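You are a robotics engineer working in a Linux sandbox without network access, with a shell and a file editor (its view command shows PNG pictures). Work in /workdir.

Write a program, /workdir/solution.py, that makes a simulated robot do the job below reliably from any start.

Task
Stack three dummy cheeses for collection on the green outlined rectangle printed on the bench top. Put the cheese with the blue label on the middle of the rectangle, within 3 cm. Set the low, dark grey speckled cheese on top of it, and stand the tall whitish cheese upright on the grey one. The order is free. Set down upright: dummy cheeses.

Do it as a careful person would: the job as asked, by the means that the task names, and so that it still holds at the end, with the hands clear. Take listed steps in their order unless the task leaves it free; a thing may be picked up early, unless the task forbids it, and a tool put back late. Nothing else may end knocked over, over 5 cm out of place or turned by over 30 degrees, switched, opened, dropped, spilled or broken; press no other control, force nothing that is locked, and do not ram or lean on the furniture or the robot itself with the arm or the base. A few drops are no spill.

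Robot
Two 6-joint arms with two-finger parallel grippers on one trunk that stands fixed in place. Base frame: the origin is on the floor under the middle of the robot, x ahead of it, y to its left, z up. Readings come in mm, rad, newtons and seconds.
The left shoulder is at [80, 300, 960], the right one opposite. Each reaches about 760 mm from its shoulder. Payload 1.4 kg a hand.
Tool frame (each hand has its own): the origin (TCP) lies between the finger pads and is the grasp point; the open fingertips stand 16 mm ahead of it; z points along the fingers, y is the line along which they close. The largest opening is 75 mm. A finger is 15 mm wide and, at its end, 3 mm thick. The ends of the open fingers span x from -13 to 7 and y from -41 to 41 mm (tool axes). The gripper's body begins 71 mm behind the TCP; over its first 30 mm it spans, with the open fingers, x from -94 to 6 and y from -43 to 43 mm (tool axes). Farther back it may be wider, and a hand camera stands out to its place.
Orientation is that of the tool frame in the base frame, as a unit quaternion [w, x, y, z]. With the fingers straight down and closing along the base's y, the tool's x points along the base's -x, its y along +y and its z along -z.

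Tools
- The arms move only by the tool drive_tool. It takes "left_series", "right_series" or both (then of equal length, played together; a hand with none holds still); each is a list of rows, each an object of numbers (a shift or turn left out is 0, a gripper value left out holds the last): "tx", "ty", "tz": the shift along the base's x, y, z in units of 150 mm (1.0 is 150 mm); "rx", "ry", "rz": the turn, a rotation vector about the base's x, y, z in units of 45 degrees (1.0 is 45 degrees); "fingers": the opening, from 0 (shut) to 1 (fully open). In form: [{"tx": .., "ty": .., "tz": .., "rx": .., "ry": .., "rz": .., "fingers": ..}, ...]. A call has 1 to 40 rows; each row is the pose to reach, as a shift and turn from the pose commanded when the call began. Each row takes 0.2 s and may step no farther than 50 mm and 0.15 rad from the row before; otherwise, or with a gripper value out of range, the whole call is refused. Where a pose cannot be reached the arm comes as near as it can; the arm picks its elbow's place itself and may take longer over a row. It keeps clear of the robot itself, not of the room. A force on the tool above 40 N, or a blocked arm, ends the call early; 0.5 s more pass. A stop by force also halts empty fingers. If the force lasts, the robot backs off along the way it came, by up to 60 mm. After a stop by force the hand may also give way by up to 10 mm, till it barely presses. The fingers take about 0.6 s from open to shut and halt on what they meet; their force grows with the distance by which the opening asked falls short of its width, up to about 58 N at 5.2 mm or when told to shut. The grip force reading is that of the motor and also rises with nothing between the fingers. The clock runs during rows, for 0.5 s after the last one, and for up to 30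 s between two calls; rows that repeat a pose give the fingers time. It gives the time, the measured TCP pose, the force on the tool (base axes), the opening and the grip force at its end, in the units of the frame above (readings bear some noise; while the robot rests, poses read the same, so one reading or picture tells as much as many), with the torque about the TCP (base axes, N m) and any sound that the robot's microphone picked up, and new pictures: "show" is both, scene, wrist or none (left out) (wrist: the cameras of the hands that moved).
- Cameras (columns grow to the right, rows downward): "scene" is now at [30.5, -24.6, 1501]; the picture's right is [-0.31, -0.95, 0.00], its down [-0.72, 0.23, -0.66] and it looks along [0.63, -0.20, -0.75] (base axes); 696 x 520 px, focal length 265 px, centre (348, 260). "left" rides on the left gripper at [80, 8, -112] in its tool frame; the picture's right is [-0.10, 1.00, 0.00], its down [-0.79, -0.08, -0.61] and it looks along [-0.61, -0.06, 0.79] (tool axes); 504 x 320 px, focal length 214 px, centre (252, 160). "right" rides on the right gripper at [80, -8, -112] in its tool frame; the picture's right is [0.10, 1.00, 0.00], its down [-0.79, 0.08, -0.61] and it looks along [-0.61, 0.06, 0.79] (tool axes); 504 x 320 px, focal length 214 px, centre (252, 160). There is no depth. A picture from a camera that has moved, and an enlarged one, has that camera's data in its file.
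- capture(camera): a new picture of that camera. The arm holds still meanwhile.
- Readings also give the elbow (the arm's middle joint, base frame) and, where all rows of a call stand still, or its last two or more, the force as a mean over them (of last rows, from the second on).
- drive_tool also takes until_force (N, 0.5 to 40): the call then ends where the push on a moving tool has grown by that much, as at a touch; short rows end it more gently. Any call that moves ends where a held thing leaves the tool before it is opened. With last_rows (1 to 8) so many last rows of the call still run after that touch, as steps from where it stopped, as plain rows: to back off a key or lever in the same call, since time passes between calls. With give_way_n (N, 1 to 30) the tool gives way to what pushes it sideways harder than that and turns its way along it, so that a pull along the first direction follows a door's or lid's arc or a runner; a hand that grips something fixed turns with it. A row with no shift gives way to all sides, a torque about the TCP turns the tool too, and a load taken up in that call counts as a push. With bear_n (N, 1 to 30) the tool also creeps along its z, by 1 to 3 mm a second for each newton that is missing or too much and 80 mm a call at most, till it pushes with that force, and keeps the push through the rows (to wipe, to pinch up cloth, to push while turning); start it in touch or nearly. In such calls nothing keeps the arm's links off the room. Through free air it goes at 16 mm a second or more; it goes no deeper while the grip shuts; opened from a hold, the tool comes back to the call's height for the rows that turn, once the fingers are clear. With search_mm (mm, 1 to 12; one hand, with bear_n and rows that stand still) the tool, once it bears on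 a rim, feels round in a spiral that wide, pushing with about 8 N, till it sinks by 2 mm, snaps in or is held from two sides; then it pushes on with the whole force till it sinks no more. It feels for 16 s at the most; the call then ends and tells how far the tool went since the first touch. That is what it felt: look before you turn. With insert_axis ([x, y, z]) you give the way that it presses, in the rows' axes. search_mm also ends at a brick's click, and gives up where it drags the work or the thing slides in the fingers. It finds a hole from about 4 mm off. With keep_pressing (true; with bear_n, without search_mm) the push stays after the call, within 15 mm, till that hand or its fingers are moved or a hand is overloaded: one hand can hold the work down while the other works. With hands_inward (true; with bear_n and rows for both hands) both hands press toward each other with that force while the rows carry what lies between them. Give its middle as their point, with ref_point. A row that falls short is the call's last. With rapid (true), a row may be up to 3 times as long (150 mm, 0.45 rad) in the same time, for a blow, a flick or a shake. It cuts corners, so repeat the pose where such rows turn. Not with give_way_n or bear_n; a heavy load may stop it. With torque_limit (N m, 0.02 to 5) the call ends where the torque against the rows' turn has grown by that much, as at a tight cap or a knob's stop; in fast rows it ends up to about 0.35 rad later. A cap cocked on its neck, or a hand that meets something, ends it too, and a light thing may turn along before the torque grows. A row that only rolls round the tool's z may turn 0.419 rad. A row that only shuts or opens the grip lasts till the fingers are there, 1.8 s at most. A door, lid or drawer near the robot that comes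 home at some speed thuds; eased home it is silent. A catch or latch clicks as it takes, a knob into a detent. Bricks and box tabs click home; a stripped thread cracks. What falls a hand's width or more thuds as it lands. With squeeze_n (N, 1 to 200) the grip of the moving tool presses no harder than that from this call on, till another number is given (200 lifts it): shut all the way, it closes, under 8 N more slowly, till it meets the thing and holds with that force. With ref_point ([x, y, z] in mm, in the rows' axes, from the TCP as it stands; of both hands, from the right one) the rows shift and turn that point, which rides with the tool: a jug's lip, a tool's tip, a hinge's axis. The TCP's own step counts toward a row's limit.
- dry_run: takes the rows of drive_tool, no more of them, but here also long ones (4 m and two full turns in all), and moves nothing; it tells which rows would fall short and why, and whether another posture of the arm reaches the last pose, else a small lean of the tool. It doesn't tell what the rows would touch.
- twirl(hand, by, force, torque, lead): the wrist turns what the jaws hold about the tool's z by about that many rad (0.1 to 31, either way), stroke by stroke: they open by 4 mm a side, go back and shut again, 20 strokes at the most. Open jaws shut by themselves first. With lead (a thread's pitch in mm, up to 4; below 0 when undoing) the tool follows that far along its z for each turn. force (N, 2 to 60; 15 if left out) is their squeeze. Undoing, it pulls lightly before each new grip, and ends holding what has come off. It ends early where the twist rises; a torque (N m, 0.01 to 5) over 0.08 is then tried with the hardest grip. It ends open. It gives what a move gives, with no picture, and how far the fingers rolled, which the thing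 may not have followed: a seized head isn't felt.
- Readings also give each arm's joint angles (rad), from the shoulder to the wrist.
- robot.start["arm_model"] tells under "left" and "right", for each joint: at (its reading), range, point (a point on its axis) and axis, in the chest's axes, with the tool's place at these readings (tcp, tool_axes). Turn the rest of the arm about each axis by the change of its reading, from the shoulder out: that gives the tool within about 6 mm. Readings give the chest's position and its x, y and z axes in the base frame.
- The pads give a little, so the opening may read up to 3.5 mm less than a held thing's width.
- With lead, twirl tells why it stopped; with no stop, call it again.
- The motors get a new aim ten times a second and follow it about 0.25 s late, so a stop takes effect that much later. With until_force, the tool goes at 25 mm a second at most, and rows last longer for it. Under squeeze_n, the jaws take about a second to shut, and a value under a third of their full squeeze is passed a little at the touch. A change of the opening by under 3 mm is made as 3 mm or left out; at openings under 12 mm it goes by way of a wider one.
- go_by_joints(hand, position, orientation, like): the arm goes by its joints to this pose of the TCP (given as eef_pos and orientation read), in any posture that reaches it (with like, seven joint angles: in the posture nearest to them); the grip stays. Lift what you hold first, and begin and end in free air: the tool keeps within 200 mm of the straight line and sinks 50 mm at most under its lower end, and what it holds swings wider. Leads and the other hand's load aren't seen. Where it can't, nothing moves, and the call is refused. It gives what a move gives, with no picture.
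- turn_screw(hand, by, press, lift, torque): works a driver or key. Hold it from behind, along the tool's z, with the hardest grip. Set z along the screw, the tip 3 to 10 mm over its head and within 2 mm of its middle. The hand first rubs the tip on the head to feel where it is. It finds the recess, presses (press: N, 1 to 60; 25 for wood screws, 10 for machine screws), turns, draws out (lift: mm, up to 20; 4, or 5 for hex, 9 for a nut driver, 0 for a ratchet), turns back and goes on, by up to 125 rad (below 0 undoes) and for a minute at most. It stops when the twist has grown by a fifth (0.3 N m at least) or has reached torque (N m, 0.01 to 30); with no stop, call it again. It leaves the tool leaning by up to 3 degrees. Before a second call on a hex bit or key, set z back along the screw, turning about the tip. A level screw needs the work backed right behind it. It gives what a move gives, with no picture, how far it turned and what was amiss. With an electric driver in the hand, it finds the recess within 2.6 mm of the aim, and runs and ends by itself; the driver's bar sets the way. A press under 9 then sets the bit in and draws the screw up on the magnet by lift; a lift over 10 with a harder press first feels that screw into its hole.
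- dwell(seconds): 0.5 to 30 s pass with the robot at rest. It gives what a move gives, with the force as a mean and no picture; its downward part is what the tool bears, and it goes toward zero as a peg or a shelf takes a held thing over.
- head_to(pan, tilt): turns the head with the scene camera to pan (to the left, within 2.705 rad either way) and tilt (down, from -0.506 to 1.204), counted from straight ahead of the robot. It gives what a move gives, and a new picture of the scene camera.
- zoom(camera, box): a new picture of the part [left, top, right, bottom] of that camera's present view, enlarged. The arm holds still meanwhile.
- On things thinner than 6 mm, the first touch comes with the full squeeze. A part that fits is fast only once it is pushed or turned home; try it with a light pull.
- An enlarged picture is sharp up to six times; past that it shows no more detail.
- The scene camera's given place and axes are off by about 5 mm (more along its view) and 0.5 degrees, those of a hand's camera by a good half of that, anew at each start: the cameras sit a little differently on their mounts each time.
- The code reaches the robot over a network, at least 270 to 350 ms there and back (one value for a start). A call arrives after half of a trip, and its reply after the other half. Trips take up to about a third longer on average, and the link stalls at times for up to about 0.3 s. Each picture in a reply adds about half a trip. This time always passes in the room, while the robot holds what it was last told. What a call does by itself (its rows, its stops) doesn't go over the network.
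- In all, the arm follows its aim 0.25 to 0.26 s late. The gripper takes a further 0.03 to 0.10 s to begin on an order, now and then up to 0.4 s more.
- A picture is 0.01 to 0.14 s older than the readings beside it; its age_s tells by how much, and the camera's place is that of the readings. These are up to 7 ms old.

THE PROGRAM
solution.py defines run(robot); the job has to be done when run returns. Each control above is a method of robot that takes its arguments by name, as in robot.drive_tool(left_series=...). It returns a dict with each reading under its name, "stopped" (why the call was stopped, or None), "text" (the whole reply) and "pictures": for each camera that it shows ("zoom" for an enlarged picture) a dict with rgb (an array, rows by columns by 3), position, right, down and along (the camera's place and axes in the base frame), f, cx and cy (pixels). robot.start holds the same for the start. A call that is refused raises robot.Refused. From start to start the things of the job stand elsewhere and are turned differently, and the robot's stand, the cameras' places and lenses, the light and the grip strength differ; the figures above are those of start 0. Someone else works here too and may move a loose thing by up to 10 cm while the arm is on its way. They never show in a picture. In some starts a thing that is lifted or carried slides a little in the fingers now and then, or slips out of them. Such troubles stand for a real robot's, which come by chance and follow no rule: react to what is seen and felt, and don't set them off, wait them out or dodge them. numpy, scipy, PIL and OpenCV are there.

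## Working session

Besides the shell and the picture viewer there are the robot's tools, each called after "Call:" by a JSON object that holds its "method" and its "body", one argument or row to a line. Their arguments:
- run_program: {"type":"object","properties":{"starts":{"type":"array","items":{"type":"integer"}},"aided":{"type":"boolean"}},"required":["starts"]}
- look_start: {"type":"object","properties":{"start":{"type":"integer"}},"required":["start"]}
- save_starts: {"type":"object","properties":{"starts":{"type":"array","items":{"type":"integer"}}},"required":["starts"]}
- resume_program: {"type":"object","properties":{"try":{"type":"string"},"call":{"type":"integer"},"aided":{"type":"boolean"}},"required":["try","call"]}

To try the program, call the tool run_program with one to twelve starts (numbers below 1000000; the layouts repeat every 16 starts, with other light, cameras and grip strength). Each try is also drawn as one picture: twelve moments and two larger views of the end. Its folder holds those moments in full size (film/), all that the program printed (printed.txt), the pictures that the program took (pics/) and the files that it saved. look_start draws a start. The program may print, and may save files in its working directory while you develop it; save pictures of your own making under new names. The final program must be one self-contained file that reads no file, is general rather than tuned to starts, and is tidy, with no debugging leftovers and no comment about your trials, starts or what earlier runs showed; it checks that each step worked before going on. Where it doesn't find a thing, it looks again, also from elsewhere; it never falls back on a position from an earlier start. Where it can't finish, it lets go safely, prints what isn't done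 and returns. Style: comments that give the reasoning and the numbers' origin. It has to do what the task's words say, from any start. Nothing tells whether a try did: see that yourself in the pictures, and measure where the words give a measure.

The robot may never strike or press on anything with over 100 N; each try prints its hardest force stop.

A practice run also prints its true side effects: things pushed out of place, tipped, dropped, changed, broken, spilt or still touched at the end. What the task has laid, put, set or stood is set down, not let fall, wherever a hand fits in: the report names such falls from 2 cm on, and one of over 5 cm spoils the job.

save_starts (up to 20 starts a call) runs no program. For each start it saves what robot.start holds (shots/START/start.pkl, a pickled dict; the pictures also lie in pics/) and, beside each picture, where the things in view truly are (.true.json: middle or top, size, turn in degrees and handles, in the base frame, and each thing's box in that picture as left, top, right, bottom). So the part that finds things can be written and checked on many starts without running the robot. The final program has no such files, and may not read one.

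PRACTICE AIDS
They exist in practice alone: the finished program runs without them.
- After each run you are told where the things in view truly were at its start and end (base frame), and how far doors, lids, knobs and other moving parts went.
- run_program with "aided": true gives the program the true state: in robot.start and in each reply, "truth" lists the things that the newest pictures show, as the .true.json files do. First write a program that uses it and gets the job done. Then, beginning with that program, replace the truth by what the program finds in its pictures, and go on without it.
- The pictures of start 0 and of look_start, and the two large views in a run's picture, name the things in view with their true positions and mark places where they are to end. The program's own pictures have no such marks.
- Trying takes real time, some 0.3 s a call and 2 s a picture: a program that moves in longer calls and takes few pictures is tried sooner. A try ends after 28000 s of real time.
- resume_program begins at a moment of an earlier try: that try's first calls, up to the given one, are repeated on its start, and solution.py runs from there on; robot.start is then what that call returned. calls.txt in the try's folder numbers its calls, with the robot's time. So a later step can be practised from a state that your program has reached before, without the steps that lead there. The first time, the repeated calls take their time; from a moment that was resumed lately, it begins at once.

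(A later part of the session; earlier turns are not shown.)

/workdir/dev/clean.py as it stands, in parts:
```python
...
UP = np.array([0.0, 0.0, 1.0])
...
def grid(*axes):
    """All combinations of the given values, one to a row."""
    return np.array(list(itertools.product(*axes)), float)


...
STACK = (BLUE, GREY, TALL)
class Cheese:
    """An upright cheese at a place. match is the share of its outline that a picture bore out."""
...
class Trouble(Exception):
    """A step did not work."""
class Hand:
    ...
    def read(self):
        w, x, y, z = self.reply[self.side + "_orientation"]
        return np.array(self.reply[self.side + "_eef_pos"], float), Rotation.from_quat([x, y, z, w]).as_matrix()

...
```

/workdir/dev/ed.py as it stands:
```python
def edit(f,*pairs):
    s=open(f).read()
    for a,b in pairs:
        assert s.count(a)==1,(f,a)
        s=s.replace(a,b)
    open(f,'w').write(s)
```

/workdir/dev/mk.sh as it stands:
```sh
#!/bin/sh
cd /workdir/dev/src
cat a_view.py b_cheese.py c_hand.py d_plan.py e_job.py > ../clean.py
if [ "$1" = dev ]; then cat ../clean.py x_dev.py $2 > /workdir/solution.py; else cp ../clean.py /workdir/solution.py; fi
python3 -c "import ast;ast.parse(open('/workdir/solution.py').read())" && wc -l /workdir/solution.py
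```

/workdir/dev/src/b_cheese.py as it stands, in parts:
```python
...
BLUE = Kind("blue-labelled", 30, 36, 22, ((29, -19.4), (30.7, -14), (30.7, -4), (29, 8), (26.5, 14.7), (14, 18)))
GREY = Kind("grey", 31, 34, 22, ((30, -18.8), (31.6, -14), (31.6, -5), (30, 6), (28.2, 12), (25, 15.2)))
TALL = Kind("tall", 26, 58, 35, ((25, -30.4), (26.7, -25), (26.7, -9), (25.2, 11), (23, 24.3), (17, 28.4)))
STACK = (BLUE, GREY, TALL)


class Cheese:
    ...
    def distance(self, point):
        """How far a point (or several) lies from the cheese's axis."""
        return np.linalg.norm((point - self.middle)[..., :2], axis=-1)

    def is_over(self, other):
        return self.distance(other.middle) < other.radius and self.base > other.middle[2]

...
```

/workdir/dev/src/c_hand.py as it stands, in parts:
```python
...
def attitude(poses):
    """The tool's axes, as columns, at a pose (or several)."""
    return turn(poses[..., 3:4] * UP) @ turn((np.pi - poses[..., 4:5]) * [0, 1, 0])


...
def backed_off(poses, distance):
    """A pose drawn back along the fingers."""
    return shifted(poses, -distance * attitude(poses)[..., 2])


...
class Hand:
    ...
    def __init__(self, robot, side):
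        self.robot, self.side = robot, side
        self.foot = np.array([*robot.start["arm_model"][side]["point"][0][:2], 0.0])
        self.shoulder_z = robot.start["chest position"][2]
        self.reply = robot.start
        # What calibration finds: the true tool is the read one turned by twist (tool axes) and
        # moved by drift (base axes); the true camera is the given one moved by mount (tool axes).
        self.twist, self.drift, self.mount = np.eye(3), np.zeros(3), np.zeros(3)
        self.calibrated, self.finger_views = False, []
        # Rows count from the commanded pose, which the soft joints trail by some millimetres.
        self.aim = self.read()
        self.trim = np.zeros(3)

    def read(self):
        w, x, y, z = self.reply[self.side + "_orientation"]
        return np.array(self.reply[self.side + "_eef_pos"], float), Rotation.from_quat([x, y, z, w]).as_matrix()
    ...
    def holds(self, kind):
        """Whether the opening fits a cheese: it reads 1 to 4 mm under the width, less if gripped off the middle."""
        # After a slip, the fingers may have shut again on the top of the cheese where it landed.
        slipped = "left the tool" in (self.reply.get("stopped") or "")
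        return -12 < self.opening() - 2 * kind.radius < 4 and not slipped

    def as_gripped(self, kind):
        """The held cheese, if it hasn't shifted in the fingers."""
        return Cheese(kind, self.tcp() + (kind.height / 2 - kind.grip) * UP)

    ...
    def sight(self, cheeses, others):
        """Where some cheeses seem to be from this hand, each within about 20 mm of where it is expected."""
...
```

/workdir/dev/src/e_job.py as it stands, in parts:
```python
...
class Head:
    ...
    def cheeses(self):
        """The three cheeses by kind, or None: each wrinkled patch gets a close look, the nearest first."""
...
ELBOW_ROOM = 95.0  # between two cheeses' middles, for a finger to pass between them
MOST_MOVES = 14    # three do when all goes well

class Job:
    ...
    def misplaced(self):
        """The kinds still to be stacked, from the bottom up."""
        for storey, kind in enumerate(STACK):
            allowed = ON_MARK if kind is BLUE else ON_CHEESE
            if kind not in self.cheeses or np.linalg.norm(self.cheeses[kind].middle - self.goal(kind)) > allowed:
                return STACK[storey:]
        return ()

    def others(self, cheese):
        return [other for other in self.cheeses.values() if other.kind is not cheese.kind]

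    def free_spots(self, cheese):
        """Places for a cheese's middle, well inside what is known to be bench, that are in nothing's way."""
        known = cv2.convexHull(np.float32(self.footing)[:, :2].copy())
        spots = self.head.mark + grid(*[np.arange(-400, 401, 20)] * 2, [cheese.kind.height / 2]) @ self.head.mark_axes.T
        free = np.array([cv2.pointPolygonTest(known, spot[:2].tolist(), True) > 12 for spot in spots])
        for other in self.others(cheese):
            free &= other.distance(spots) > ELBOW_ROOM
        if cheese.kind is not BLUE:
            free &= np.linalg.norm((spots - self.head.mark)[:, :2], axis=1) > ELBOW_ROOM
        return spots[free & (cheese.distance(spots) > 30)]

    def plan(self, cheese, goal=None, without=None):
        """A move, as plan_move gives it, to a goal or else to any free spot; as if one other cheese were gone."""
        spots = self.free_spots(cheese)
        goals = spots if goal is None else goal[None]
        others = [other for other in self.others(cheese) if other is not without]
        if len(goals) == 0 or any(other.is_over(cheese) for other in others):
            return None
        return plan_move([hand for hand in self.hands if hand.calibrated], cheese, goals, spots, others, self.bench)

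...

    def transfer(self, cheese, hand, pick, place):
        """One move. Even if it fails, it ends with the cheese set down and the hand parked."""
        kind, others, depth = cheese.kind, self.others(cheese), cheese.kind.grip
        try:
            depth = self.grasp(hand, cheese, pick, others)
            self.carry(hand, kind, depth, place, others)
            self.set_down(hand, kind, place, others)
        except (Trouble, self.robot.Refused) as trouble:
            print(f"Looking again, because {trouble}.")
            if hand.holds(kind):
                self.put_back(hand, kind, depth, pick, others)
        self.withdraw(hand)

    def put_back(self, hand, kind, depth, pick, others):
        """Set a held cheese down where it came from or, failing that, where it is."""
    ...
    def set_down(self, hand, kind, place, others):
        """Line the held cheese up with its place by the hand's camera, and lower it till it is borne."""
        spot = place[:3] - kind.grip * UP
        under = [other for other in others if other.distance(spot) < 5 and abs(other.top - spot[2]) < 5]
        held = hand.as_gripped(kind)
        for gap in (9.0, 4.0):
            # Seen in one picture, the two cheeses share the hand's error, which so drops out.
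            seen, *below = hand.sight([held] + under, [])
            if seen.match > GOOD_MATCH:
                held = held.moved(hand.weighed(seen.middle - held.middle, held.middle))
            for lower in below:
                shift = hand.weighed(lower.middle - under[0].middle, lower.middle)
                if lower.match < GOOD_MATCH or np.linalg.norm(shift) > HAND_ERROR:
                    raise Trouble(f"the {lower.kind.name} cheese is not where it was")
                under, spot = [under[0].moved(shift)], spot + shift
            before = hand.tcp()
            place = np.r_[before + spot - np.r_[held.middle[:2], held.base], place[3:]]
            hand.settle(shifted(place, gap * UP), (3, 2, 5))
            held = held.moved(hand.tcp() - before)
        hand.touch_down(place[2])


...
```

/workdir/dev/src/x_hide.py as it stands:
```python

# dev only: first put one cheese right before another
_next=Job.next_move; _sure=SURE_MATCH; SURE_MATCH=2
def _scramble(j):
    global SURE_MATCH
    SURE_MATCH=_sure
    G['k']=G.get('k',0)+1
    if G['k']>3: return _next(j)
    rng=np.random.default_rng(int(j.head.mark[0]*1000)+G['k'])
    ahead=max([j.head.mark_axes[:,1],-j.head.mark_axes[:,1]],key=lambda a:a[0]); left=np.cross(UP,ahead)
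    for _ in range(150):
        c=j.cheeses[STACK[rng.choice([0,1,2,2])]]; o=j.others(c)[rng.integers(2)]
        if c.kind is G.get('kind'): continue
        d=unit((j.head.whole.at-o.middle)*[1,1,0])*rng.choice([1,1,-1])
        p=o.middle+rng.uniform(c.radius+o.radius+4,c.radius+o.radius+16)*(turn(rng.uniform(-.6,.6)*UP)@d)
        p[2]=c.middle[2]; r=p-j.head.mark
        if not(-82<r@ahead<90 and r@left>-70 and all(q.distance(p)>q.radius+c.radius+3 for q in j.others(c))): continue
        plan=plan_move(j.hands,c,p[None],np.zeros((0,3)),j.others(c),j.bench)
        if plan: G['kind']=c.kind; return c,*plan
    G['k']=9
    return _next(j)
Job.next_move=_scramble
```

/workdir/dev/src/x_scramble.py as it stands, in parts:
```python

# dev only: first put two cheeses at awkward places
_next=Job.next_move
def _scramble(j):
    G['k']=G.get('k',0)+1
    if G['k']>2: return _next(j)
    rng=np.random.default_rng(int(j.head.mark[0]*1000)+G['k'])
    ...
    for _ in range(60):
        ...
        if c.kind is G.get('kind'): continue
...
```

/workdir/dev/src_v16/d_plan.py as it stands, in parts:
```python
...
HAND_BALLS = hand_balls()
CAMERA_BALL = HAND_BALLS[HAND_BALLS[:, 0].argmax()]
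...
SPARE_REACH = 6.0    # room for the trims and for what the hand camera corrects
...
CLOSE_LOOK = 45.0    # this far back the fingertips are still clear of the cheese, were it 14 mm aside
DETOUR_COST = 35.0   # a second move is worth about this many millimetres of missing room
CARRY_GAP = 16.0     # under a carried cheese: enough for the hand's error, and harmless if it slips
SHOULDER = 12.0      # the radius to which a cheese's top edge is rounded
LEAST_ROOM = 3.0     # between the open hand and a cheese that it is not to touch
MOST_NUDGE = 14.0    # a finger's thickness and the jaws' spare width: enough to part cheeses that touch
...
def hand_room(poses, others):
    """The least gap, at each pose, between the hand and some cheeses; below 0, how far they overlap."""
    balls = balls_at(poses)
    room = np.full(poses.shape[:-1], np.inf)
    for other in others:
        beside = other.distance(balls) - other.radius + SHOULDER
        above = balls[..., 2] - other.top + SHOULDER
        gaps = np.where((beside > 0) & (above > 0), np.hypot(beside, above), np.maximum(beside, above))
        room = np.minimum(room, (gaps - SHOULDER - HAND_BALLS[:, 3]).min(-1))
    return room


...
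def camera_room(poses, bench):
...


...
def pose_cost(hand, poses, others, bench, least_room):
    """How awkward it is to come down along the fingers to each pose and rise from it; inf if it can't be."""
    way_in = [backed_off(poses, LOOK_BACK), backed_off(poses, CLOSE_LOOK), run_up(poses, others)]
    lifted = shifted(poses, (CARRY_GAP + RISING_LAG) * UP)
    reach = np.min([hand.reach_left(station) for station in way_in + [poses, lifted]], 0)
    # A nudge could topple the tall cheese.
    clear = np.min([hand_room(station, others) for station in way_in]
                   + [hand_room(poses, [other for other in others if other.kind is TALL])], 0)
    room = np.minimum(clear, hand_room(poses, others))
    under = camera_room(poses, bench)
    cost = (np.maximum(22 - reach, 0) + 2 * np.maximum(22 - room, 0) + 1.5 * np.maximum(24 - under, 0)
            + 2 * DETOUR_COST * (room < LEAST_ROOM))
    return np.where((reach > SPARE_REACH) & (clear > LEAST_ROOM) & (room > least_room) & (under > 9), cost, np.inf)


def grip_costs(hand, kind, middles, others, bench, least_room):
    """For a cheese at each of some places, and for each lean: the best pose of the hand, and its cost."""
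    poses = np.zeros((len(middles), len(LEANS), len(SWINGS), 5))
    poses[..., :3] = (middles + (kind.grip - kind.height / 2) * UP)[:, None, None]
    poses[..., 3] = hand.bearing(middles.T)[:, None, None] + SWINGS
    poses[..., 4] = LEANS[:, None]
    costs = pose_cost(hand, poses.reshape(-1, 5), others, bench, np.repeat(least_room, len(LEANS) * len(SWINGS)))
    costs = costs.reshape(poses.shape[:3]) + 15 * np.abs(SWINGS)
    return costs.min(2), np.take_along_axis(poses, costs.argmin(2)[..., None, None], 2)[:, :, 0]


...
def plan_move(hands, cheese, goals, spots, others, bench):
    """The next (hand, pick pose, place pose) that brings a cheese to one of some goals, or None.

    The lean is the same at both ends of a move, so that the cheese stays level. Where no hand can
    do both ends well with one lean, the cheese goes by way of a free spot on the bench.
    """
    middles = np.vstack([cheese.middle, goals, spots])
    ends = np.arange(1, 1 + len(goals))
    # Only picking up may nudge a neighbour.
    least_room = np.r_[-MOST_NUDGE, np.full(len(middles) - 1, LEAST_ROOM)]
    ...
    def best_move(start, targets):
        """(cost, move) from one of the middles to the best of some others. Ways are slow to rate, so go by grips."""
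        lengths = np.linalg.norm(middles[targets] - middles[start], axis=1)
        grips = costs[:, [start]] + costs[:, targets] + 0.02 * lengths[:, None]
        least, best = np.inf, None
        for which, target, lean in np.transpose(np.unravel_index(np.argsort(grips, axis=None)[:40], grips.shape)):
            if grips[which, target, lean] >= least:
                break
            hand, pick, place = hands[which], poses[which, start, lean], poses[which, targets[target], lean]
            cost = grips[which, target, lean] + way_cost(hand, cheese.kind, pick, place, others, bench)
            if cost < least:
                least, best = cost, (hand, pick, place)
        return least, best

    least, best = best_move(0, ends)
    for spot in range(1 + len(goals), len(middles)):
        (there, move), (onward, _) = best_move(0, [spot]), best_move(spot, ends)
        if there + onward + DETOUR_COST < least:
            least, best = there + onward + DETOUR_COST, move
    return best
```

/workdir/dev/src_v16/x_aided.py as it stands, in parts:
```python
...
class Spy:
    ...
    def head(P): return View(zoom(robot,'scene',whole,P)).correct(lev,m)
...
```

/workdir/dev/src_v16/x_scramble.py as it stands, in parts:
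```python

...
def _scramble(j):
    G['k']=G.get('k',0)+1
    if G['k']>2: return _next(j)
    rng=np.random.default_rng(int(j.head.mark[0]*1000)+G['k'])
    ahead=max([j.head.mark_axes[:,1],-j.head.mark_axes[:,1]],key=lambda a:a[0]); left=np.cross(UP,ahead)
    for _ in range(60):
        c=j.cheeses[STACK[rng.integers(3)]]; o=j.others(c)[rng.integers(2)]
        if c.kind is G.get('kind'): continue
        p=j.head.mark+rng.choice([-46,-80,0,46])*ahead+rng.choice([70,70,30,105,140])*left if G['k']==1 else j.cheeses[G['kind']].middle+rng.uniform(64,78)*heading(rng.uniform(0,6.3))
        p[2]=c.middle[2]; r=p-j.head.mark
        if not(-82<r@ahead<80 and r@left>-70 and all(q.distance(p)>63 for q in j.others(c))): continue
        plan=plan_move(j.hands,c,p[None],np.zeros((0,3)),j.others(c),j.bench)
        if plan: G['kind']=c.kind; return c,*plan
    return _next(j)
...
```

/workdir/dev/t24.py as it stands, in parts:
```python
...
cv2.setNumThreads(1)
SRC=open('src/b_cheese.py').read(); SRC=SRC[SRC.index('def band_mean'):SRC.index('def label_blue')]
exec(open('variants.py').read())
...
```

View /workdir/pics/a.png

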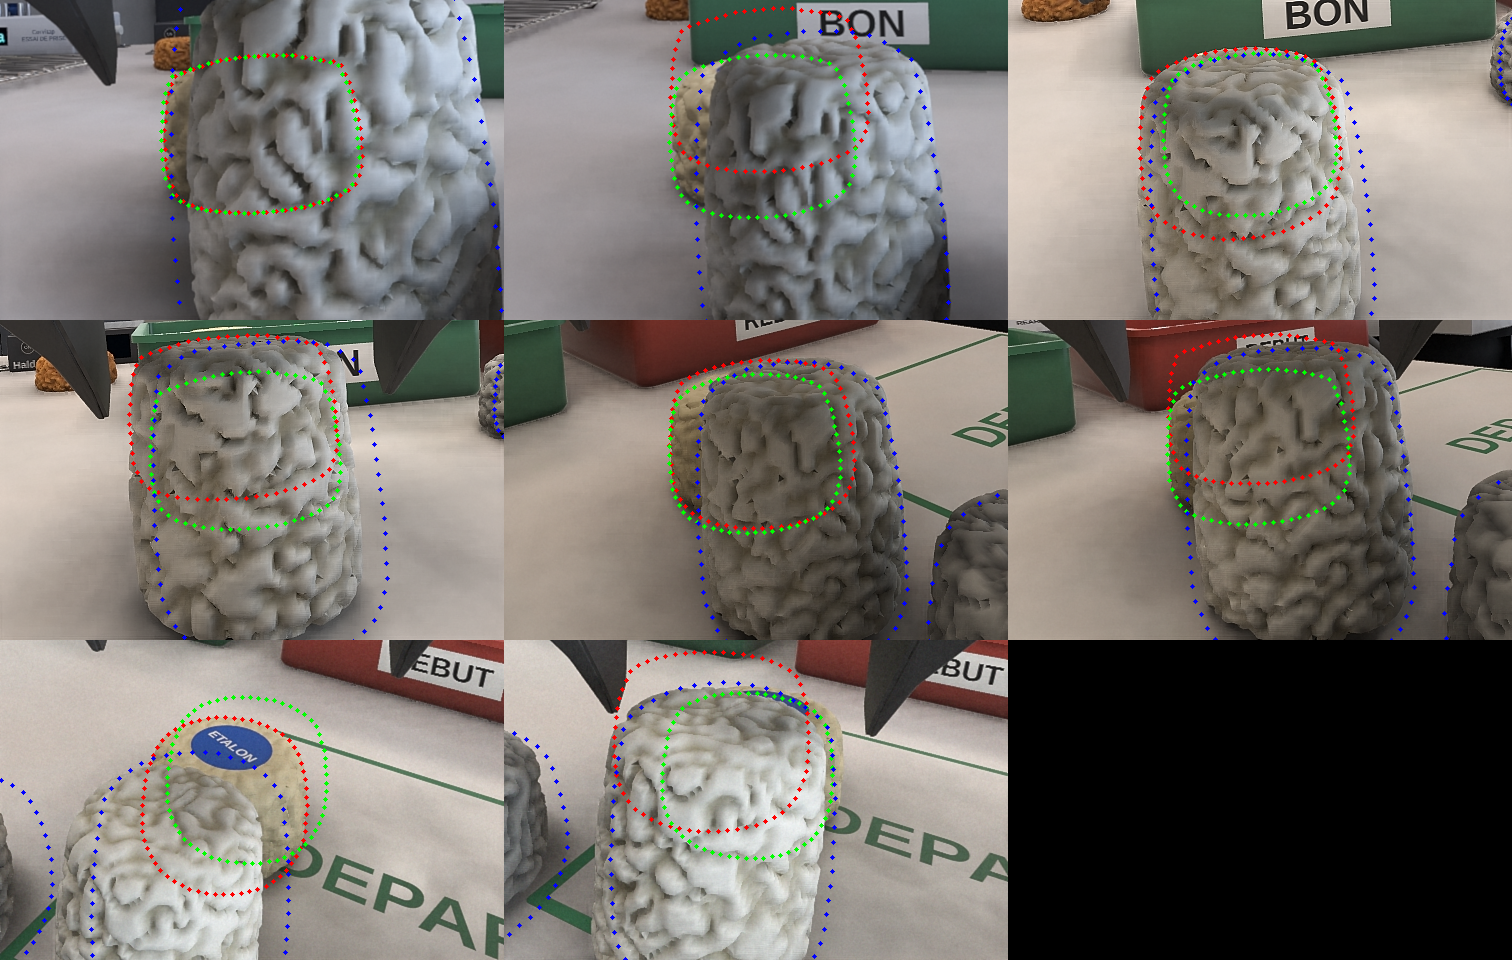

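```bash
cd /workdir/dev; python3 - <<'E'
from ed import edit
edit('src/b_cheese.py',
("STACK = (BLUE, GREY, TALL)\n","STACK = (BLUE, GREY, TALL)\nSHOULDER = 12.0  # the radius to which a cheese's top edge is rounded\n"),
('''    def is_over(self, other):''','''    def gap(self, points):
        """How far some points lie from the cheese's side or top; below 0, how far inside."""
        beside, above = self.distance(points) - self.radius + SHOULDER, points[..., 2] - self.top + SHOULDER
        return np.where((beside > 0) & (above > 0), np.hypot(beside, above), np.maximum(beside, above)) - SHOULDER

    def is_over(self, other):'''))
edit('src/d_plan.py',
("SHOULDER = 12.0      # the radius to which a cheese's top edge is rounded\n",""),
('''        beside = other.distance(balls) - other.radius + SHOULDER
        above = balls[..., 2] - other.top + SHOULDER
        gaps = np.where((beside > 0) & (above > 0), np.hypot(beside, above), np.maximum(beside, above))
        room = np.minimum(room, (gaps - SHOULDER - HAND_BALLS[:, 3]).min(-1))
    return room
''','''        room = np.minimum(room, (other.gap(balls) - HAND_BALLS[:, 3]).min(-1))
    return room


def sight_room(poses, others, bench):
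    """By how much the camera, coming to each pose, sees past other cheeses to the middle of one on the bench there."""
    tool = attitude(poses)
    eye = backed_off(poses, CLOSE_LOOK)[:, :3] + tool @ (CAMERA_BALL[:3] * [1, 0, 1])
    middle = poses[:, :3] * [1, 1, 0] + (bench + BLUE.grip) * UP
    # To 12 mm either side of it, so that over two thirds of its width show.
    lines = np.linspace(eye, [middle + side * tool[..., 1] for side in (-12, 12)], 16)
    room = np.full(len(poses), np.inf)
    for other in others:
        same_pile = other.distance(middle) < 1.5 * other.radius
        room = np.minimum(room, np.where(same_pile, np.inf, other.gap(lines).min((0, 1))))
    return room
'''),
('''    under = camera_room(poses, bench)
    cost = (np.maximum(22 - reach, 0) + 2 * np.maximum(22 - room, 0) + 1.5 * np.maximum(24 - under, 0)
            + 2 * DETOUR_COST * (room < LEAST_ROOM))
    return np.where((reach > SPARE_REACH) & (clear > LEAST_ROOM) & (room > least_room) & (under > 9), cost, np.inf)
''','''    under, sight = camera_room(poses, bench), sight_room(poses, others, bench)
    # Where a grip has failed on a cheese that is still there, another direction is the better bet.
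    failures = sum(np.all(np.abs(poses - pick)[:, :4] < [15, 15, 15, 0.4], 1) for pick in hand.failed_picks)
    # Each gap costs what it lacks of about twice the hand's usual error.
    cost = (np.maximum(22 - reach, 0) + 2 * np.maximum(22 - room, 0) + 1.5 * np.maximum(24 - under, 0)
            + np.maximum(12 - sight, 0) + 2 * DETOUR_COST * (failures + (room < LEAST_ROOM)))
    possible = (reach > SPARE_REACH) & (clear > LEAST_ROOM) & (room > least_room) & (under > 9) & (sight > 0)
    return np.where(possible, cost, np.inf)
'''))
edit('src/c_hand.py',
("        self.trim = np.zeros(3)\n\n    def read","        self.trim = np.zeros(3)\n        self.failed_picks = []\n\n    def read"))
edit('src/e_job.py',
("cheese.kind, self.others(cheese), cheese.kind.grip","cheese.kind, self.others(cheese), None"),
('''            if hand.holds(kind):
                self.put_back(''','''            if depth is None:
                hand.failed_picks.append(pick)
            elif hand.holds(kind):
                self.put_back('''),
('''        held = hand.as_gripped(kind)
        for gap''','''        beside = [other for other in others if other.distance(spot) > 1.5 * other.radius]
        held = hand.as_gripped(kind)
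        for gap'''),
("hand.sight([held] + under, [])","hand.sight([held] + under, beside)"))
E
./mk.sh dev x_hide.py; cat t13.py | head -40; cat t25.py
```

```text
1296 /workdir/solution.py
# offline planning over the 16 saved layouts
exec(open('clean.py').read())
import pickle,json,glob,time
np.set_printoptions(suppress=True,precision=0)
class R: pass
def setup(s):
    r=R(); r.start=pickle.load(open(f'/workdir/shots/{s}/start.pkl','rb')); T={}
    for f in glob.glob(f'/workdir/shots/{s}/pics/*.true.json'):
        d=json.load(open(f))
        for t in (d['things'] if isinstance(d,dict) else d): T[t['name']]=t
    j=Job(r); g=T['green pick-up mark']; j.head.mark=np.array(g['top'],float); j.head.mark[2]=930; j.head.mark_axes=turn(np.radians(g['yaw'])*UP); j.bench=930.
    j.cheeses={k:Cheese(k,T[n]['centre']) for k,n in zip(STACK,('blue-labelled dummy cheese','ash grey dummy cheese','tall white dummy cheese'))}
    j.footing=list(j.head.mark+OUTLINE@j.head.mark_axes.T)+[c.middle for c in j.cheeses.values()]
    for h in j.hands: h.calibrated=True
    return j
def play(j):
    out=[]
    for i in range(10):
        if not j.misplaced(): return True,out
        try: c,h,a,b=j.next_move()
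        except Trouble as e: return False,out+[str(e)]
        legs=carry_legs(a,b,j.others(c),930,(c.radius,c.kind.grip))
        out.append(f"{c.kind.name[0]}{h.side[0]} l{np.degrees(a[4]):.0f} "+','.join(f"{l[0,2]-930-c.kind.grip:.0f}x{5*len(l)}" for l in legs))
        j.cheeses[c.kind]=c.moved((b-a)[:3])
    return False,out
if __name__=='__main__':
  for s in range(16):
    t=time.time(); print(s,*play(setup(s)),round(time.time()-t,1))
# planner stress test
exec(open('t13.py').read().split("if __name__")[0])
from multiprocessing import Pool
import sys
def one(i):
    rng=np.random.default_rng(i); j=setup(i%16); mode=sys.argv[1]
    n=rng.integers(0,3) if mode=='move' else rng.integers(0,3)
    for k in STACK[:n]: j.cheeses[k]=Cheese(k,j.goal(k)+np.r_[rng.normal(0,2,2),0])
    ahead=heading(np.radians(-45 if i%16==14 else 0)) if i%16!=14 else max([j.head.mark_axes[:,1],-j.head.mark_axes[:,1]],key=lambda a:a[0])
    left=np.cross(UP,ahead)
    for _ in range(1000):
        k=STACK[n] if rng.random()<.7 or mode=='slip' else STACK[rng.integers(n,3)]; c=j.cheeses[k]
        if mode=='move': p=c.middle+rng.uniform(50,100)*heading(rng.uniform(0,7))
        else:
            o=j.cheeses[BLUE] if n else j.cheeses[STACK[rng.integers(1,3)]]
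            p=np.r_[o.middle[:2],c.middle[2]]+(c.radius+31+rng.uniform(0,8))*heading(np.arctan2(left[1],left[0])+(rng.uniform(-.6,1.2) if n else rng.uniform(0,7)))
        r=p-j.head.mark
        if all(o.distance(p)>o.radius+c.radius-1 for o in j.others(c)) and -95<r@ahead<(125 if mode=='move' else 45) and r@left>-95: break
    j.cheeses[k]=Cheese(k,p); j.footing.append(p)
    far=round(min(np.linalg.norm((p-h.foot)[:2]) for h in j.hands))
    st={q.name[0]:np.rint((c.middle-j.head.mark)[:2]).astype(int).tolist() for q,c in j.cheeses.items()}
    ok,out=play(j)
    return ok,i,i%16,k.name[0],far,st,[o[:6] for o in out]
if __name__=='__main__':
    R=Pool(2).map(one,range(int(sys.argv[2])))
    print(np.mean([r[0] for r in R]),np.bincount([len(r[-1]) for r in R]),'farthest ok',max(r[4] for r in R if r[0]))
    for r in R:
        if not r[0] or len(r[-1])>6: print(*r)
```

```bash
cd /workdir/dev; export OMP_NUM_THREADS=1 OPENBLAS_NUM_THREADS=1; python3 t13.py > /tmp/new.txt; cat src_v16/[a-e]_*.py > old16.py; sed "s/clean.py/old16.py/" t13.py > /tmp/t13o.py; python3 /tmp/t13o.py > /tmp/old.txt; diff <(sed 's/ [0-9.]*$//' /tmp/old.txt) <(sed 's/ [0-9.]*$//' /tmp/new.txt); python3 t25.py move 320 | cut -c1-200; python3 t25.py slip 240 | cut -c1-200
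```

```text
5c5
< 4 True ['bl l48 16x20,27x120,16x45', 'gr l46 16x85,52x115', 'tl l58 16x190,86x115']
---
> 4 True ['bl l46 16x20,22x120,16x45', 'gr l46 16x85,52x115', 'tl l58 16x190,86x115']
0.9625 [  0  84 115  92  26   3] farthest ok 649
False 31 15 g 595 {'b': [1, 1], 'g': [-1, 198], 't': [-27, 255]} ['tl l52', 'tr l46', 'no han']
False 35 3 b 677 {'b': [103, 168], 'g': [-81, 145], 't': [-31, 271]} ['no han']
False 103 7 g 579 {'b': [-3, 1], 'g': [-14, 209], 't': [-21, 276]} ['tl l52', 'tl l48', 'no han']
False 127 15 g 576 {'b': [-4, 1], 'g': [-22, 196], 't': [-27, 255]} ['tl l52', 'tr l52', 'no han']
False 186 10 b 652 {'b': [74, 65], 'g': [-62, 164], 't': [-15, 255]} ['no han']
False 213 5 b 679 {'b': [121, 102], 'g': [-86, 143], 't': [-15, 255]} ['no han']
False 273 1 b 652 {'b': [42, 76], 'g': [-70, 175], 't': [-36, 280]} ['no han']
False 284 12 b 683 {'b': [109, 165], 'g': [-84, 153], 't': [-34, 277]} ['no han']
False 289 1 g 552 {'b': [5, 0], 'g': [-40, 219], 't': [-36, 280]} ['tl l52', 'tl l48', 'no han']
False 291 3 b 669 {'b': [95, 162], 'g': [-81, 145], 't': [-31, 271]} ['no han']
False 295 7 b 709 {'b': [104, 154], 'g': [-84, 147], 't': [-21, 276]} ['no han']
False 305 1 b 662 {'b': [38, 109], 'g': [-70, 175], 't': [-36, 280]} ['no han']
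0.9375 [  0  51 109  43  17  19   1] farthest ok 642
False 2 2 t 563 {'b': [-1, -1], 'g': [-6, 3], 't': [27, 50]} ['no han']
False 13 13 t 566 {'b': [-6, 2], 'g': [-6, 5], 't': [29, 53]} ['no han']
False 31 15 g 638 {'b': [1, 1], 'g': [35, 59], 't': [-27, 255]} ['no han']
False 39 7 t 616 {'b': [1, 0], 'g': [-1, -2], 't': [11, 58]} ['no han']
False 50 2 t 560 {'b': [-1, 1], 'g': [-4, 5], 't': [21, 57]} ['no han']
False 63 15 g 627 {'b': [5, -3], 'g': [23, 58], 't': [-27, 255]} ['no han']
False 71 7 t 621 {'b': [1, 0], 'g': [1, 1], 't': [15, 59]} ['no han']
False 135 7 g 623 {'b': [1, 0], 'g': [18, 61], 't': [-21, 276]} ['no han']
False 143 15 t 629 {'b': [3, 0], 'g': [4, -3], 't': [26, 56]} ['no han']
False 166 6 t 561 {'b': [2, 3], 'g': [1, 3], 't': [22, 60]} ['no han']
False 175 15 t 620 {'b': [0, 2], 'g': [-1, 8], 't': [12, 65]} ['no han']
False 191 15 b 612 {'b': [21, 211], 'g': [-82, 175], 't': [-27, 255]} ['tl l46', 'no han']
False 226 2 t 569 {'b': [3, -3], 'g': [2, -5], 't': [33, 50]} ['no han']
False 231 7 b 554 {'b': [-38, 216], 'g': [-84, 147], 't': [-21, 276]} ['tl l52', 'gr l40', 'no han']
False 239 15 t 627 {'b': [-5, 4], 'g': [-4, 3], 't': [23, 57]} ['no han']
```

```bash
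cd /workdir/dev; export OMP_NUM_THREADS=1 OPENBLAS_NUM_THREADS=1; python3 - <<'E'
from ed import edit
edit('src/e_job.py',
('''        known = cv2.convexHull(np.float32(self.footing)[:, :2].copy())
        spots = self.head.mark + grid(*[np.arange(-400, 401, 20)] * 2, [cheese.kind.height / 2]) @ self.head.mark_axes.T
        free = np.array([cv2.pointPolygonTest(known, spot[:2].tolist(), True) > 12 for spot in spots])
''','''        # The rectangle is printed square to the bench's edges, so a box square to it round the known places is bench.
        known = (self.footing - self.head.mark) @ self.head.mark_axes[:, :2]
        spots = grid(*[np.arange(-400, 401, 20)] * 2, [cheese.kind.height / 2])
        free = np.all((spots[:, :2] > known.min(0) + 12) & (spots[:, :2] < known.max(0) - 12), 1)
        spots = self.head.mark + spots @ self.head.mark_axes.T
'''))
E
./mk.sh dev x_hide.py; python3 t13.py > /tmp/new.txt; diff <(sed 's/ [0-9.]*$//' /tmp/old.txt) <(sed 's/ [0-9.]*$//' /tmp/new.txt); python3 t25.py move 320 | awk '$5<650 || NR==1' | cut -c1-200
```

```text
1298 /workdir/solution.py
2c2
< 1 True ['br l46 16x105', 'gr l46 16x80,52x120', 'tl l46 16x130', 'tr l52 16x45,86x140']
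---
> 1 True ['br l46 16x105', 'gr l46 16x80,52x120', 'tl l36 16x90', 'tr l52 16x95,86x135']
5c5
< 4 True ['bl l48 16x20,27x120,16x45', 'gr l46 16x85,52x115', 'tl l58 16x190,86x115']
---
> 4 True ['bl l46 16x20,22x120,16x45', 'gr l46 16x85,52x115', 'tl l58 16x190,86x115']
8c8
< 7 True ['bl l48 16x135', 'br l44 16x80', 'gr l46 16x60,52x120', 'tl l52 16x130', 'tr l52 16x55,86x135']
---
> 7 True ['bl l48 16x135', 'br l44 16x80', 'gr l46 16x60,52x120', 'tl l52 16x95', 'tr l52 16x95,86x135']
16c16
< 15 True ['br l44 16x120', 'gr l46 16x85,52x120', 'tl l52 16x90', 'tr l52 16x75,86x135']
---
> 15 True ['br l44 16x120', 'gr l46 16x85,52x120', 'tl l52 16x70', 'tr l52 16x95,86x135']
0.965625 [  0  84 115  88  26   4   0   0   0   0   3] farthest ok 649
False 31 15 g 595 {'b': [1, 1], 'g': [-1, 198], 't': [-27, 255]} ['tl l52', 'tr l46', 'tr l50', 'tr l46', 'tr l50', 'tr l46', 'tr l50', 'tr l46', 'tr l50', 'tr l46']
False 103 7 g 579 {'b': [-3, 1], 'g': [-14, 209], 't': [-21, 276]} ['tl l52', 'tl l48', 'tl l46', 'tl l48', 'tl l46', 'tl l48', 'tl l46', 'tl l48', 'tl l46', 'tl l48']
False 127 15 g 576 {'b': [-4, 1], 'g': [-22, 196], 't': [-27, 255]} ['tl l52', 'tr l50', 'tr l50', 'tr l50', 'tr l50', 'tr l50', 'tr l50', 'tr l50', 'tr l50', 'tr l50']
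```

```bash
cd /workdir/dev; export OMP_NUM_THREADS=1 OPENBLAS_NUM_THREADS=1; python3 - <<'E'
s=open('src/e_job.py').read()
a=s.index("    def plan(self, cheese"); b=s.index("    def transfer(")
s=s[:a]+'''    def plan(self, cheese, goals, without=None):
        """A move to one of some goals, as plan_move gives it; if so asked, as though one other cheese were gone."""
        others = [other for other in self.others(cheese) if other is not without]
        if len(goals) == 0 or any(other.is_over(cheese) for other in others):
            return None
        hands = [hand for hand in self.hands if hand.calibrated]
        return plan_move(hands, cheese, goals, self.free_spots(cheese), others, self.bench)

    def next_move(self):
        """(cheese, hand, pick pose, place pose): the next cheese to its place, or what hinders that aside."""
        due, *later = (self.cheeses[kind] for kind in self.misplaced())
        goal = self.goal(due.kind)
        in_the_way = [other for other in later if other.is_over(due) or other.distance(goal) < ELBOW_ROOM - 15]
        if not in_the_way and (plan := self.plan(due, [goal])):
            return due, *plan
        for other in in_the_way or later:
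            spots = self.free_spots(other)
            if afterward := self.plan(due, [goal], without=other):
                spots = [spot for spot in spots if leaves_free(Cheese(other.kind, spot), *afterward, self.bench)]
            if (afterward or in_the_way) and (plan := self.plan(other, spots)):
                return other, *plan
        raise Trouble(f"no hand can bring the {due.kind.name} cheese to its place")

'''+s[b:]
open('src/e_job.py','w').write(s)
from ed import edit
edit('src/d_plan.py',('''def grip_costs(''','''def leaves_free(cheese, hand, pick, place, bench):
    """Whether a cheese leaves room for both ends of another's move, even if it is set down 10 mm off."""
    return np.isfinite(pose_cost(hand, np.array([pick, place]), [cheese], bench, LEAST_ROOM + 10)).all()


def grip_costs('''))
E
./mk.sh dev x_hide.py; python3 t25.py move 640 | awk '$5<650 || NR==1' | cut -c1-200
```

```text
1303 /workdir/solution.py
Still running in the background as job /tmp/bash_jobs.1000/d4f527509df8 (pid 5797).
```

```bash
cd /workdir/dev; export OMP_NUM_THREADS=1 OPENBLAS_NUM_THREADS=1; python3 t25.py slip 240 | cut -c1-200
```

```text
Still running in the background as job /tmp/bash_jobs.1000/51d8a2d30513 (pid 5827).
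```

```bash
cat /tmp/bash_jobs.1000/d4f527509df8/stdout; while [ ! -f /tmp/bash_jobs.1000/51d8a2d30513/rc ]; do sleep 5; done; cat /tmp/bash_jobs.1000/51d8a2d30513/stdout
```

```text
1303 /workdir/solution.py
0.9609375 [  0 157 236 169  64   8   2   0   0   0   4] farthest ok 666
False 31 15 g 595 {'b': [1, 1], 'g': [-1, 198], 't': [-27, 255]} ['tl l52', 'tr l52', 'tr l52', 'tr l52', 'tr l52', 'tr l52', 'tr l52', 'tr l52', 'tr l52', 'tr l52']
False 103 7 g 579 {'b': [-3, 1], 'g': [-14, 209], 't': [-21, 276]} ['tl l52', 'tr l48', 'tr l48', 'tr l48', 'tr l48', 'tr l48', 'tr l48', 'tr l48', 'tr l48', 'tr l48']
False 127 15 g 576 {'b': [-4, 1], 'g': [-22, 196], 't': [-27, 255]} ['tl l52', 'tr l50', 'tr l50', 'tr l50', 'tr l50', 'tr l50', 'tr l50', 'tr l50', 'tr l50', 'tr l50']
False 327 7 g 582 {'b': [-1, -2], 'g': [-14, 201], 't': [-21, 276]} ['tl l52', 'tr l50', 'tr l50', 'tr l50', 'tr l50', 'tr l50', 'tr l50', 'tr l50', 'tr l50', 'tr l50']
0.9416666666666667 [  0  51 109  42  18  19   1] farthest ok 642
False 2 2 t 563 {'b': [-1, -1], 'g': [-6, 3], 't': [27, 50]} ['no han']
False 13 13 t 566 {'b': [-6, 2], 'g': [-6, 5], 't': [29, 53]} ['no han']
False 31 15 g 638 {'b': [1, 1], 'g': [35, 59], 't': [-27, 255]} ['no han']
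False 39 7 t 616 {'b': [1, 0], 'g': [-1, -2], 't': [11, 58]} ['no han']
False 50 2 t 560 {'b': [-1, 1], 'g': [-4, 5], 't': [21, 57]} ['no han']
False 63 15 g 627 {'b': [5, -3], 'g': [23, 58], 't': [-27, 255]} ['no han']
False 71 7 t 621 {'b': [1, 0], 'g': [1, 1], 't': [15, 59]} ['no han']
False 135 7 g 623 {'b': [1, 0], 'g': [18, 61], 't': [-21, 276]} ['no han']
False 143 15 t 629 {'b': [3, 0], 'g': [4, -3], 't': [26, 56]} ['no han']
False 166 6 t 561 {'b': [2, 3], 'g': [1, 3], 't': [22, 60]} ['no han']
False 175 15 t 620 {'b': [0, 2], 'g': [-1, 8], 't': [12, 65]} ['no han']
False 191 15 b 612 {'b': [21, 211], 'g': [-82, 175], 't': [-27, 255]} ['tl l46', 'no han']
False 226 2 t 569 {'b': [3, -3], 'g': [2, -5], 't': [33, 50]} ['no han']
False 239 15 t 627 {'b': [-5, 4], 'g': [-4, 3], 't': [23, 57]} ['no han']
```

```bash
cd /workdir/dev; export OMP_NUM_THREADS=1 OPENBLAS_NUM_THREADS=1; python3 - <<'E'
s=open('src/e_job.py').read()
a=s.index("    def plan(self, cheese"); b=s.index("    def transfer(")
s=s[:a]+'''    def plan(self, cheese, goals, without=None):
        """The moves to one of some goals, as plan_move gives them; if so asked, as though another cheese were gone."""
        others = [other for other in self.others(cheese) if other is not without]
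        if not goals or any(other.is_over(cheese) for other in others):
            return []
        hands = [hand for hand in self.hands if hand.calibrated]
        return plan_move(hands, cheese, goals, self.free_spots(cheese), others, self.bench)

    def next_move(self):
        """(cheese, hand, pick pose, place pose): the next cheese to its place, or what hinders that aside."""
        cheeses = [self.cheeses[kind] for kind in STACK]
        storey = STACK.index(self.misplaced()[0])
        stacked, due, later = cheeses[:storey], cheeses[storey], cheeses[storey + 1:]
        goal = self.goal(due.kind)
        in_the_way = [other for other in later if other.is_over(due) or other.distance(goal) < CROWDED]
        if not in_the_way and (moves := self.plan(due, [goal])):
            return due, *moves[0]
        # Taking the stack's top cheese off again is the last resort.
        for other in (in_the_way or later) + stacked[-1:]:
            freed = self.plan(due, [goal], without=other)
            if freed or in_the_way or other.distance(due.middle) < CROWDED:
                spots = [spot for spot in self.free_spots(other)
                         if all(leaves_free(Cheese(other.kind, spot), *move, self.bench) for move in freed)]
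                if moves := self.plan(other, spots):
                    return other, *moves[0]
        raise Trouble(f"no hand can bring the {due.kind.name} cheese to its place")

'''+s[b:]
open('src/e_job.py','w').write(s)
from ed import edit
edit('src/e_job.py',("MOST_MOVES = 14 ","CROWDED = 80.0     # nearer than this they hinder each other; the 15 mm between the two allow for errors\nMOST_MOVES = 14 "))
edit('src/d_plan.py',
('"""The next (hand, pick pose, place pose) that brings a cheese to one of some goals, or None.','"""The moves, each (hand, pick pose, place pose), that bring a cheese to one of some goals; none if none can.'),
('"""(cost, move) from one of the middles to the best of some others. Ways are slow to rate, so go by grips."""','"""(cost, [move]) from one of the middles to the best of some others. Ways are slow to rate, so go by grips."""'),
("least, best = np.inf, None","least, best = np.inf, []"),
("least, best = cost, (hand, pick, place)","least, best = cost, [(hand, pick, place)]"),
("(there, move), (onward, _) =","(there, first), (onward, second) ="),
("there + onward + DETOUR_COST, move","there + onward + DETOUR_COST, first + second"))
E
./mk.sh dev x_hide.py; sed -i 's/range(int(sys.argv\[2\]))/(range(int(sys.argv[2])) if len(sys.argv)==3 else list(map(int,sys.argv[2:])))/' t25.py; time python3 t25.py move 31 103 127 327 289| cut -c1-200;  time python3 t25.py slip 2 13 31 39 50 63 71 135 143 166 175 191 226 239 231 | cut -c1-200
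```

```text
1308 /workdir/solution.py
1.0 [0 0 0 0 0 5] farthest ok 595
0.9333333333333333 [0 0 1 0 8 2 4] farthest ok 638
False 191 15 b 612 {'b': [21, 211], 'g': [-82, 175], 't': [-27, 255]} ['tl l46', 'no han']
real	0m14.044s
user	0m20.435s
sys	0m2.132s

real	0m53.515s
user	1m36.394s
sys	0m4.394s
```

```bash
cd /workdir/dev; sed -i 's/return c,\*plan$/return c,*plan[0]/' src/x_hide.py src/x_scramble.py; grep -n "plan\[0\]" src/x_hide.py; sed -i 's/^_next=Job.next_move; _sure/MOST_MOVES=17; _next=Job.next_move; _sure/' src/x_hide.py; ./mk.sh dev x_hide.py
```

```text
19:        if plan: G['kind']=c.kind; return c,*plan[0]
1308 /workdir/solution.py
```

Call:
{"method": "run_program", "body": {
  "starts": [49,52,53,62],
  "aided": true
}}

```text
start 49: the program ran to its end; ended at 450 s after 247 calls; force stops 0; side effects: none; picture: runs/019_start49/film.png
truly, at the start (base frame, mm): blue-labelled dummy cheese middle [575.0, -26.0, 948.0], turned -42.0 degrees; green pick-up mark top [615.0, -115.0, 930.0], turned -90.0 degrees; ash grey dummy cheese middle [545.0, 60.0, 947.0], turned -90.0 degrees; tall white dummy cheese middle [579.0, 165.0, 959.0], turned -109.0 degrees; top right drawer middle [679.0, 55.0, 798.0], slid to 0.0 (shut 0.0, open 380.0); second right drawer middle [679.0, 55.0, 649.0], slid to 0.0 (shut 0.0, open 380.0)
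truly, at the end (base frame, mm): blue-labelled dummy cheese middle [613.0, -111.0, 948.0], turned -72.0 degrees; green pick-up mark top [615.0, -115.0, 930.0], turned -90.0 degrees; ash grey dummy cheese middle [613.0, -112.0, 983.0], turned -107.0 degrees; tall white dummy cheese middle [614.0, -114.0, 1029.0], turned 176.0 degrees; round dummy cheese middle [860.0, 185.0, 954.0], turned -90.0 degrees; top right drawer middle [679.0, 55.0, 798.0], slid to 0.0 (shut 0.0, open 380.0); pass tray middle [850.0, 140.0, 955.0], turned -90.0 degrees
truly, parts that move: top right drawer slides from 0 (shut) to 380 (open) mm: 0 at the start, 0 to 0 on the way, 0 at the end; second right drawer slides from 0 (shut) to 380 (open) mm: 0 at the start, 0 to 0 on the way, 0 at the end

start 52: the program ran to its end; ended at 357 s after 211 calls; force stops 0; side effects: none; picture: runs/019_start52/film.png
truly, at the start (base frame, mm): blue-labelled dummy cheese middle [579.0, 113.0, 948.0], turned 90.0 degrees; green pick-up mark top [565.0, -65.0, 930.0], turned -90.0 degrees; ash grey dummy cheese middle [495.0, 110.0, 947.0], turned -90.0 degrees; tall white dummy cheese middle [528.0, 223.0, 959.0], turned -161.0 degrees; top right drawer middle [629.0, 105.0, 798.0], slid to 0.0 (shut 0.0, open 380.0); second right drawer middle [629.0, 105.0, 649.0], slid to 0.0 (shut 0.0, open 380.0)
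truly, at the end (base frame, mm): blue-labelled dummy cheese middle [566.0, -65.0, 948.0], turned 46.0 degrees; green pick-up mark top [565.0, -65.0, 930.0], turned -90.0 degrees; ash grey dummy cheese middle [563.0, -65.0, 983.0], turned -92.0 degrees; tall white dummy cheese middle [560.0, -65.0, 1029.0], turned 155.0 degrees; round dummy cheese middle [810.0, 235.0, 954.0], turned -90.0 degrees; pass tray middle [800.0, 190.0, 955.0], turned -90.0 degrees; top right drawer middle [629.0, 105.0, 798.0], slid to 0.0 (shut 0.0, open 380.0)
truly, parts that move: top right drawer slides from 0 (shut) to 380 (open) mm: 0 at the start, 0 to 0 on the way, 0 at the end; second right drawer slides from 0 (shut) to 380 (open) mm: 0 at the start, 0 to 0 on the way, 0 at the end; third right drawer slides from 0 (shut) to 380 (open) mm: 0 at the start, 0 to 0 on the way, 0 at the end

start 53: the program ran to its end; ended at 414 s after 219 calls; force stops 0; side effects: none; picture: runs/019_start53/film.png
truly, at the start (base frame, mm): blue-labelled dummy cheese middle [600.0, 69.0, 948.0], turned -90.0 degrees; green pick-up mark top [565.0, -65.0, 930.0], turned -90.0 degrees; ash grey dummy cheese middle [479.0, 78.0, 947.0], turned -75.0 degrees; tall white dummy cheese middle [550.0, 190.0, 959.0], turned -90.0 degrees; top right drawer middle [629.0, 105.0, 798.0], slid to 0.0 (shut 0.0, open 380.0); second right drawer middle [629.0, 105.0, 649.0], slid to 0.0 (shut 0.0, open 380.0)
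truly, at the end (base frame, mm): blue-labelled dummy cheese middle [564.0, -60.0, 948.0], turned -145.0 degrees; green pick-up mark top [565.0, -65.0, 930.0], turned -90.0 degrees; ash grey dummy cheese middle [562.0, -59.0, 983.0], turned 0.0 degrees; tall white dummy cheese middle [559.0, -61.0, 1029.0], turned -69.0 degrees; round dummy cheese middle [810.0, 235.0, 954.0], turned -90.0 degrees; pass tray middle [800.0, 190.0, 955.0], turned -90.0 degrees; top right drawer middle [629.0, 105.0, 798.0], slid to 0.0 (shut 0.0, open 380.0); reject tray middle [800.0, -50.0, 955.0], turned -90.0 degrees
truly, parts that move: top right drawer slides from 0 (shut) to 380 (open) mm: 0 at the start, 0 to 0 on the way, 0 at the end; second right drawer slides from 0 (shut) to 380 (open) mm: 0 at the start, 0 to 0 on the way, 0 at the end
Looking again, because the tall cheese is not where it was.
Looking again, because a move was stopped in row 5 (left hand): the held thing left the tool.
Looking again, because a move was stopped in row 6 (right hand): the held thing left the tool.

start 62: the program ran to its end; ended at 308 s after 177 calls; force stops 0; side effects: none; picture: runs/019_start62/film.png
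truly, at the start (base frame, mm): blue-labelled dummy cheese middle [538.0, -76.0, 948.0], turned -159.0 degrees; green pick-up mark top [424.0, -163.0, 930.0], turned -135.0 degrees; ash grey dummy cheese middle [472.0, 4.0, 947.0], turned 63.0 degrees; tall white dummy cheese middle [594.0, 28.0, 959.0], turned -135.0 degrees; reject tray middle [601.0, -318.0, 955.0], turned -135.0 degrees; undersized dummy cheese middle [629.0, -290.0, 947.0], turned -135.0 degrees; top right drawer middle [590.0, -88.0, 798.0], slid to 0.0 (shut 0.0, open 380.0)
truly, at the end (base frame, mm): blue-labelled dummy cheese middle [427.0, -160.0, 948.0], turned 140.0 degrees; green pick-up mark top [424.0, -163.0, 930.0], turned -135.0 degrees; ash grey dummy cheese middle [427.0, -161.0, 983.0], turned 47.0 degrees; tall white dummy cheese middle [424.0, -159.0, 1029.0], turned -130.0 degrees; reject tray middle [601.0, -318.0, 955.0], turned -135.0 degrees; undersized dummy cheese middle [629.0, -290.0, 947.0], turned -135.0 degrees; pass tray middle [771.0, -149.0, 955.0], turned -135.0 degrees; top right drawer middle [590.0, -88.0, 798.0], slid to 0.0 (shut 0.0, open 380.0); round dummy cheese middle [810.0, -124.0, 954.0], turned -135.0 degrees; emergency stop middle [772.0, -567.0, 1023.0], slid to 0.0 (shut 0.0, open 7.0)
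truly, parts that move: top right drawer slides from 0 (shut) to 380 (open) mm: 0 at the start, 0 to 0 on the way, 0 at the end; emergency stop slides from 0 (shut) to 7 (open) mm: 0 at the start, 0 to 0 on the way, 0 at the end; scan button slides from 0 (shut) to 4 (open) mm: -0 at the start, -0 to -0 on the way, -0 at the end; second right drawer slides from 0 (shut) to 380 (open) mm: 0 at the start, 0 to 0 on the way, 0 at the end
Looking again, because the tall cheese is not where it was.
```

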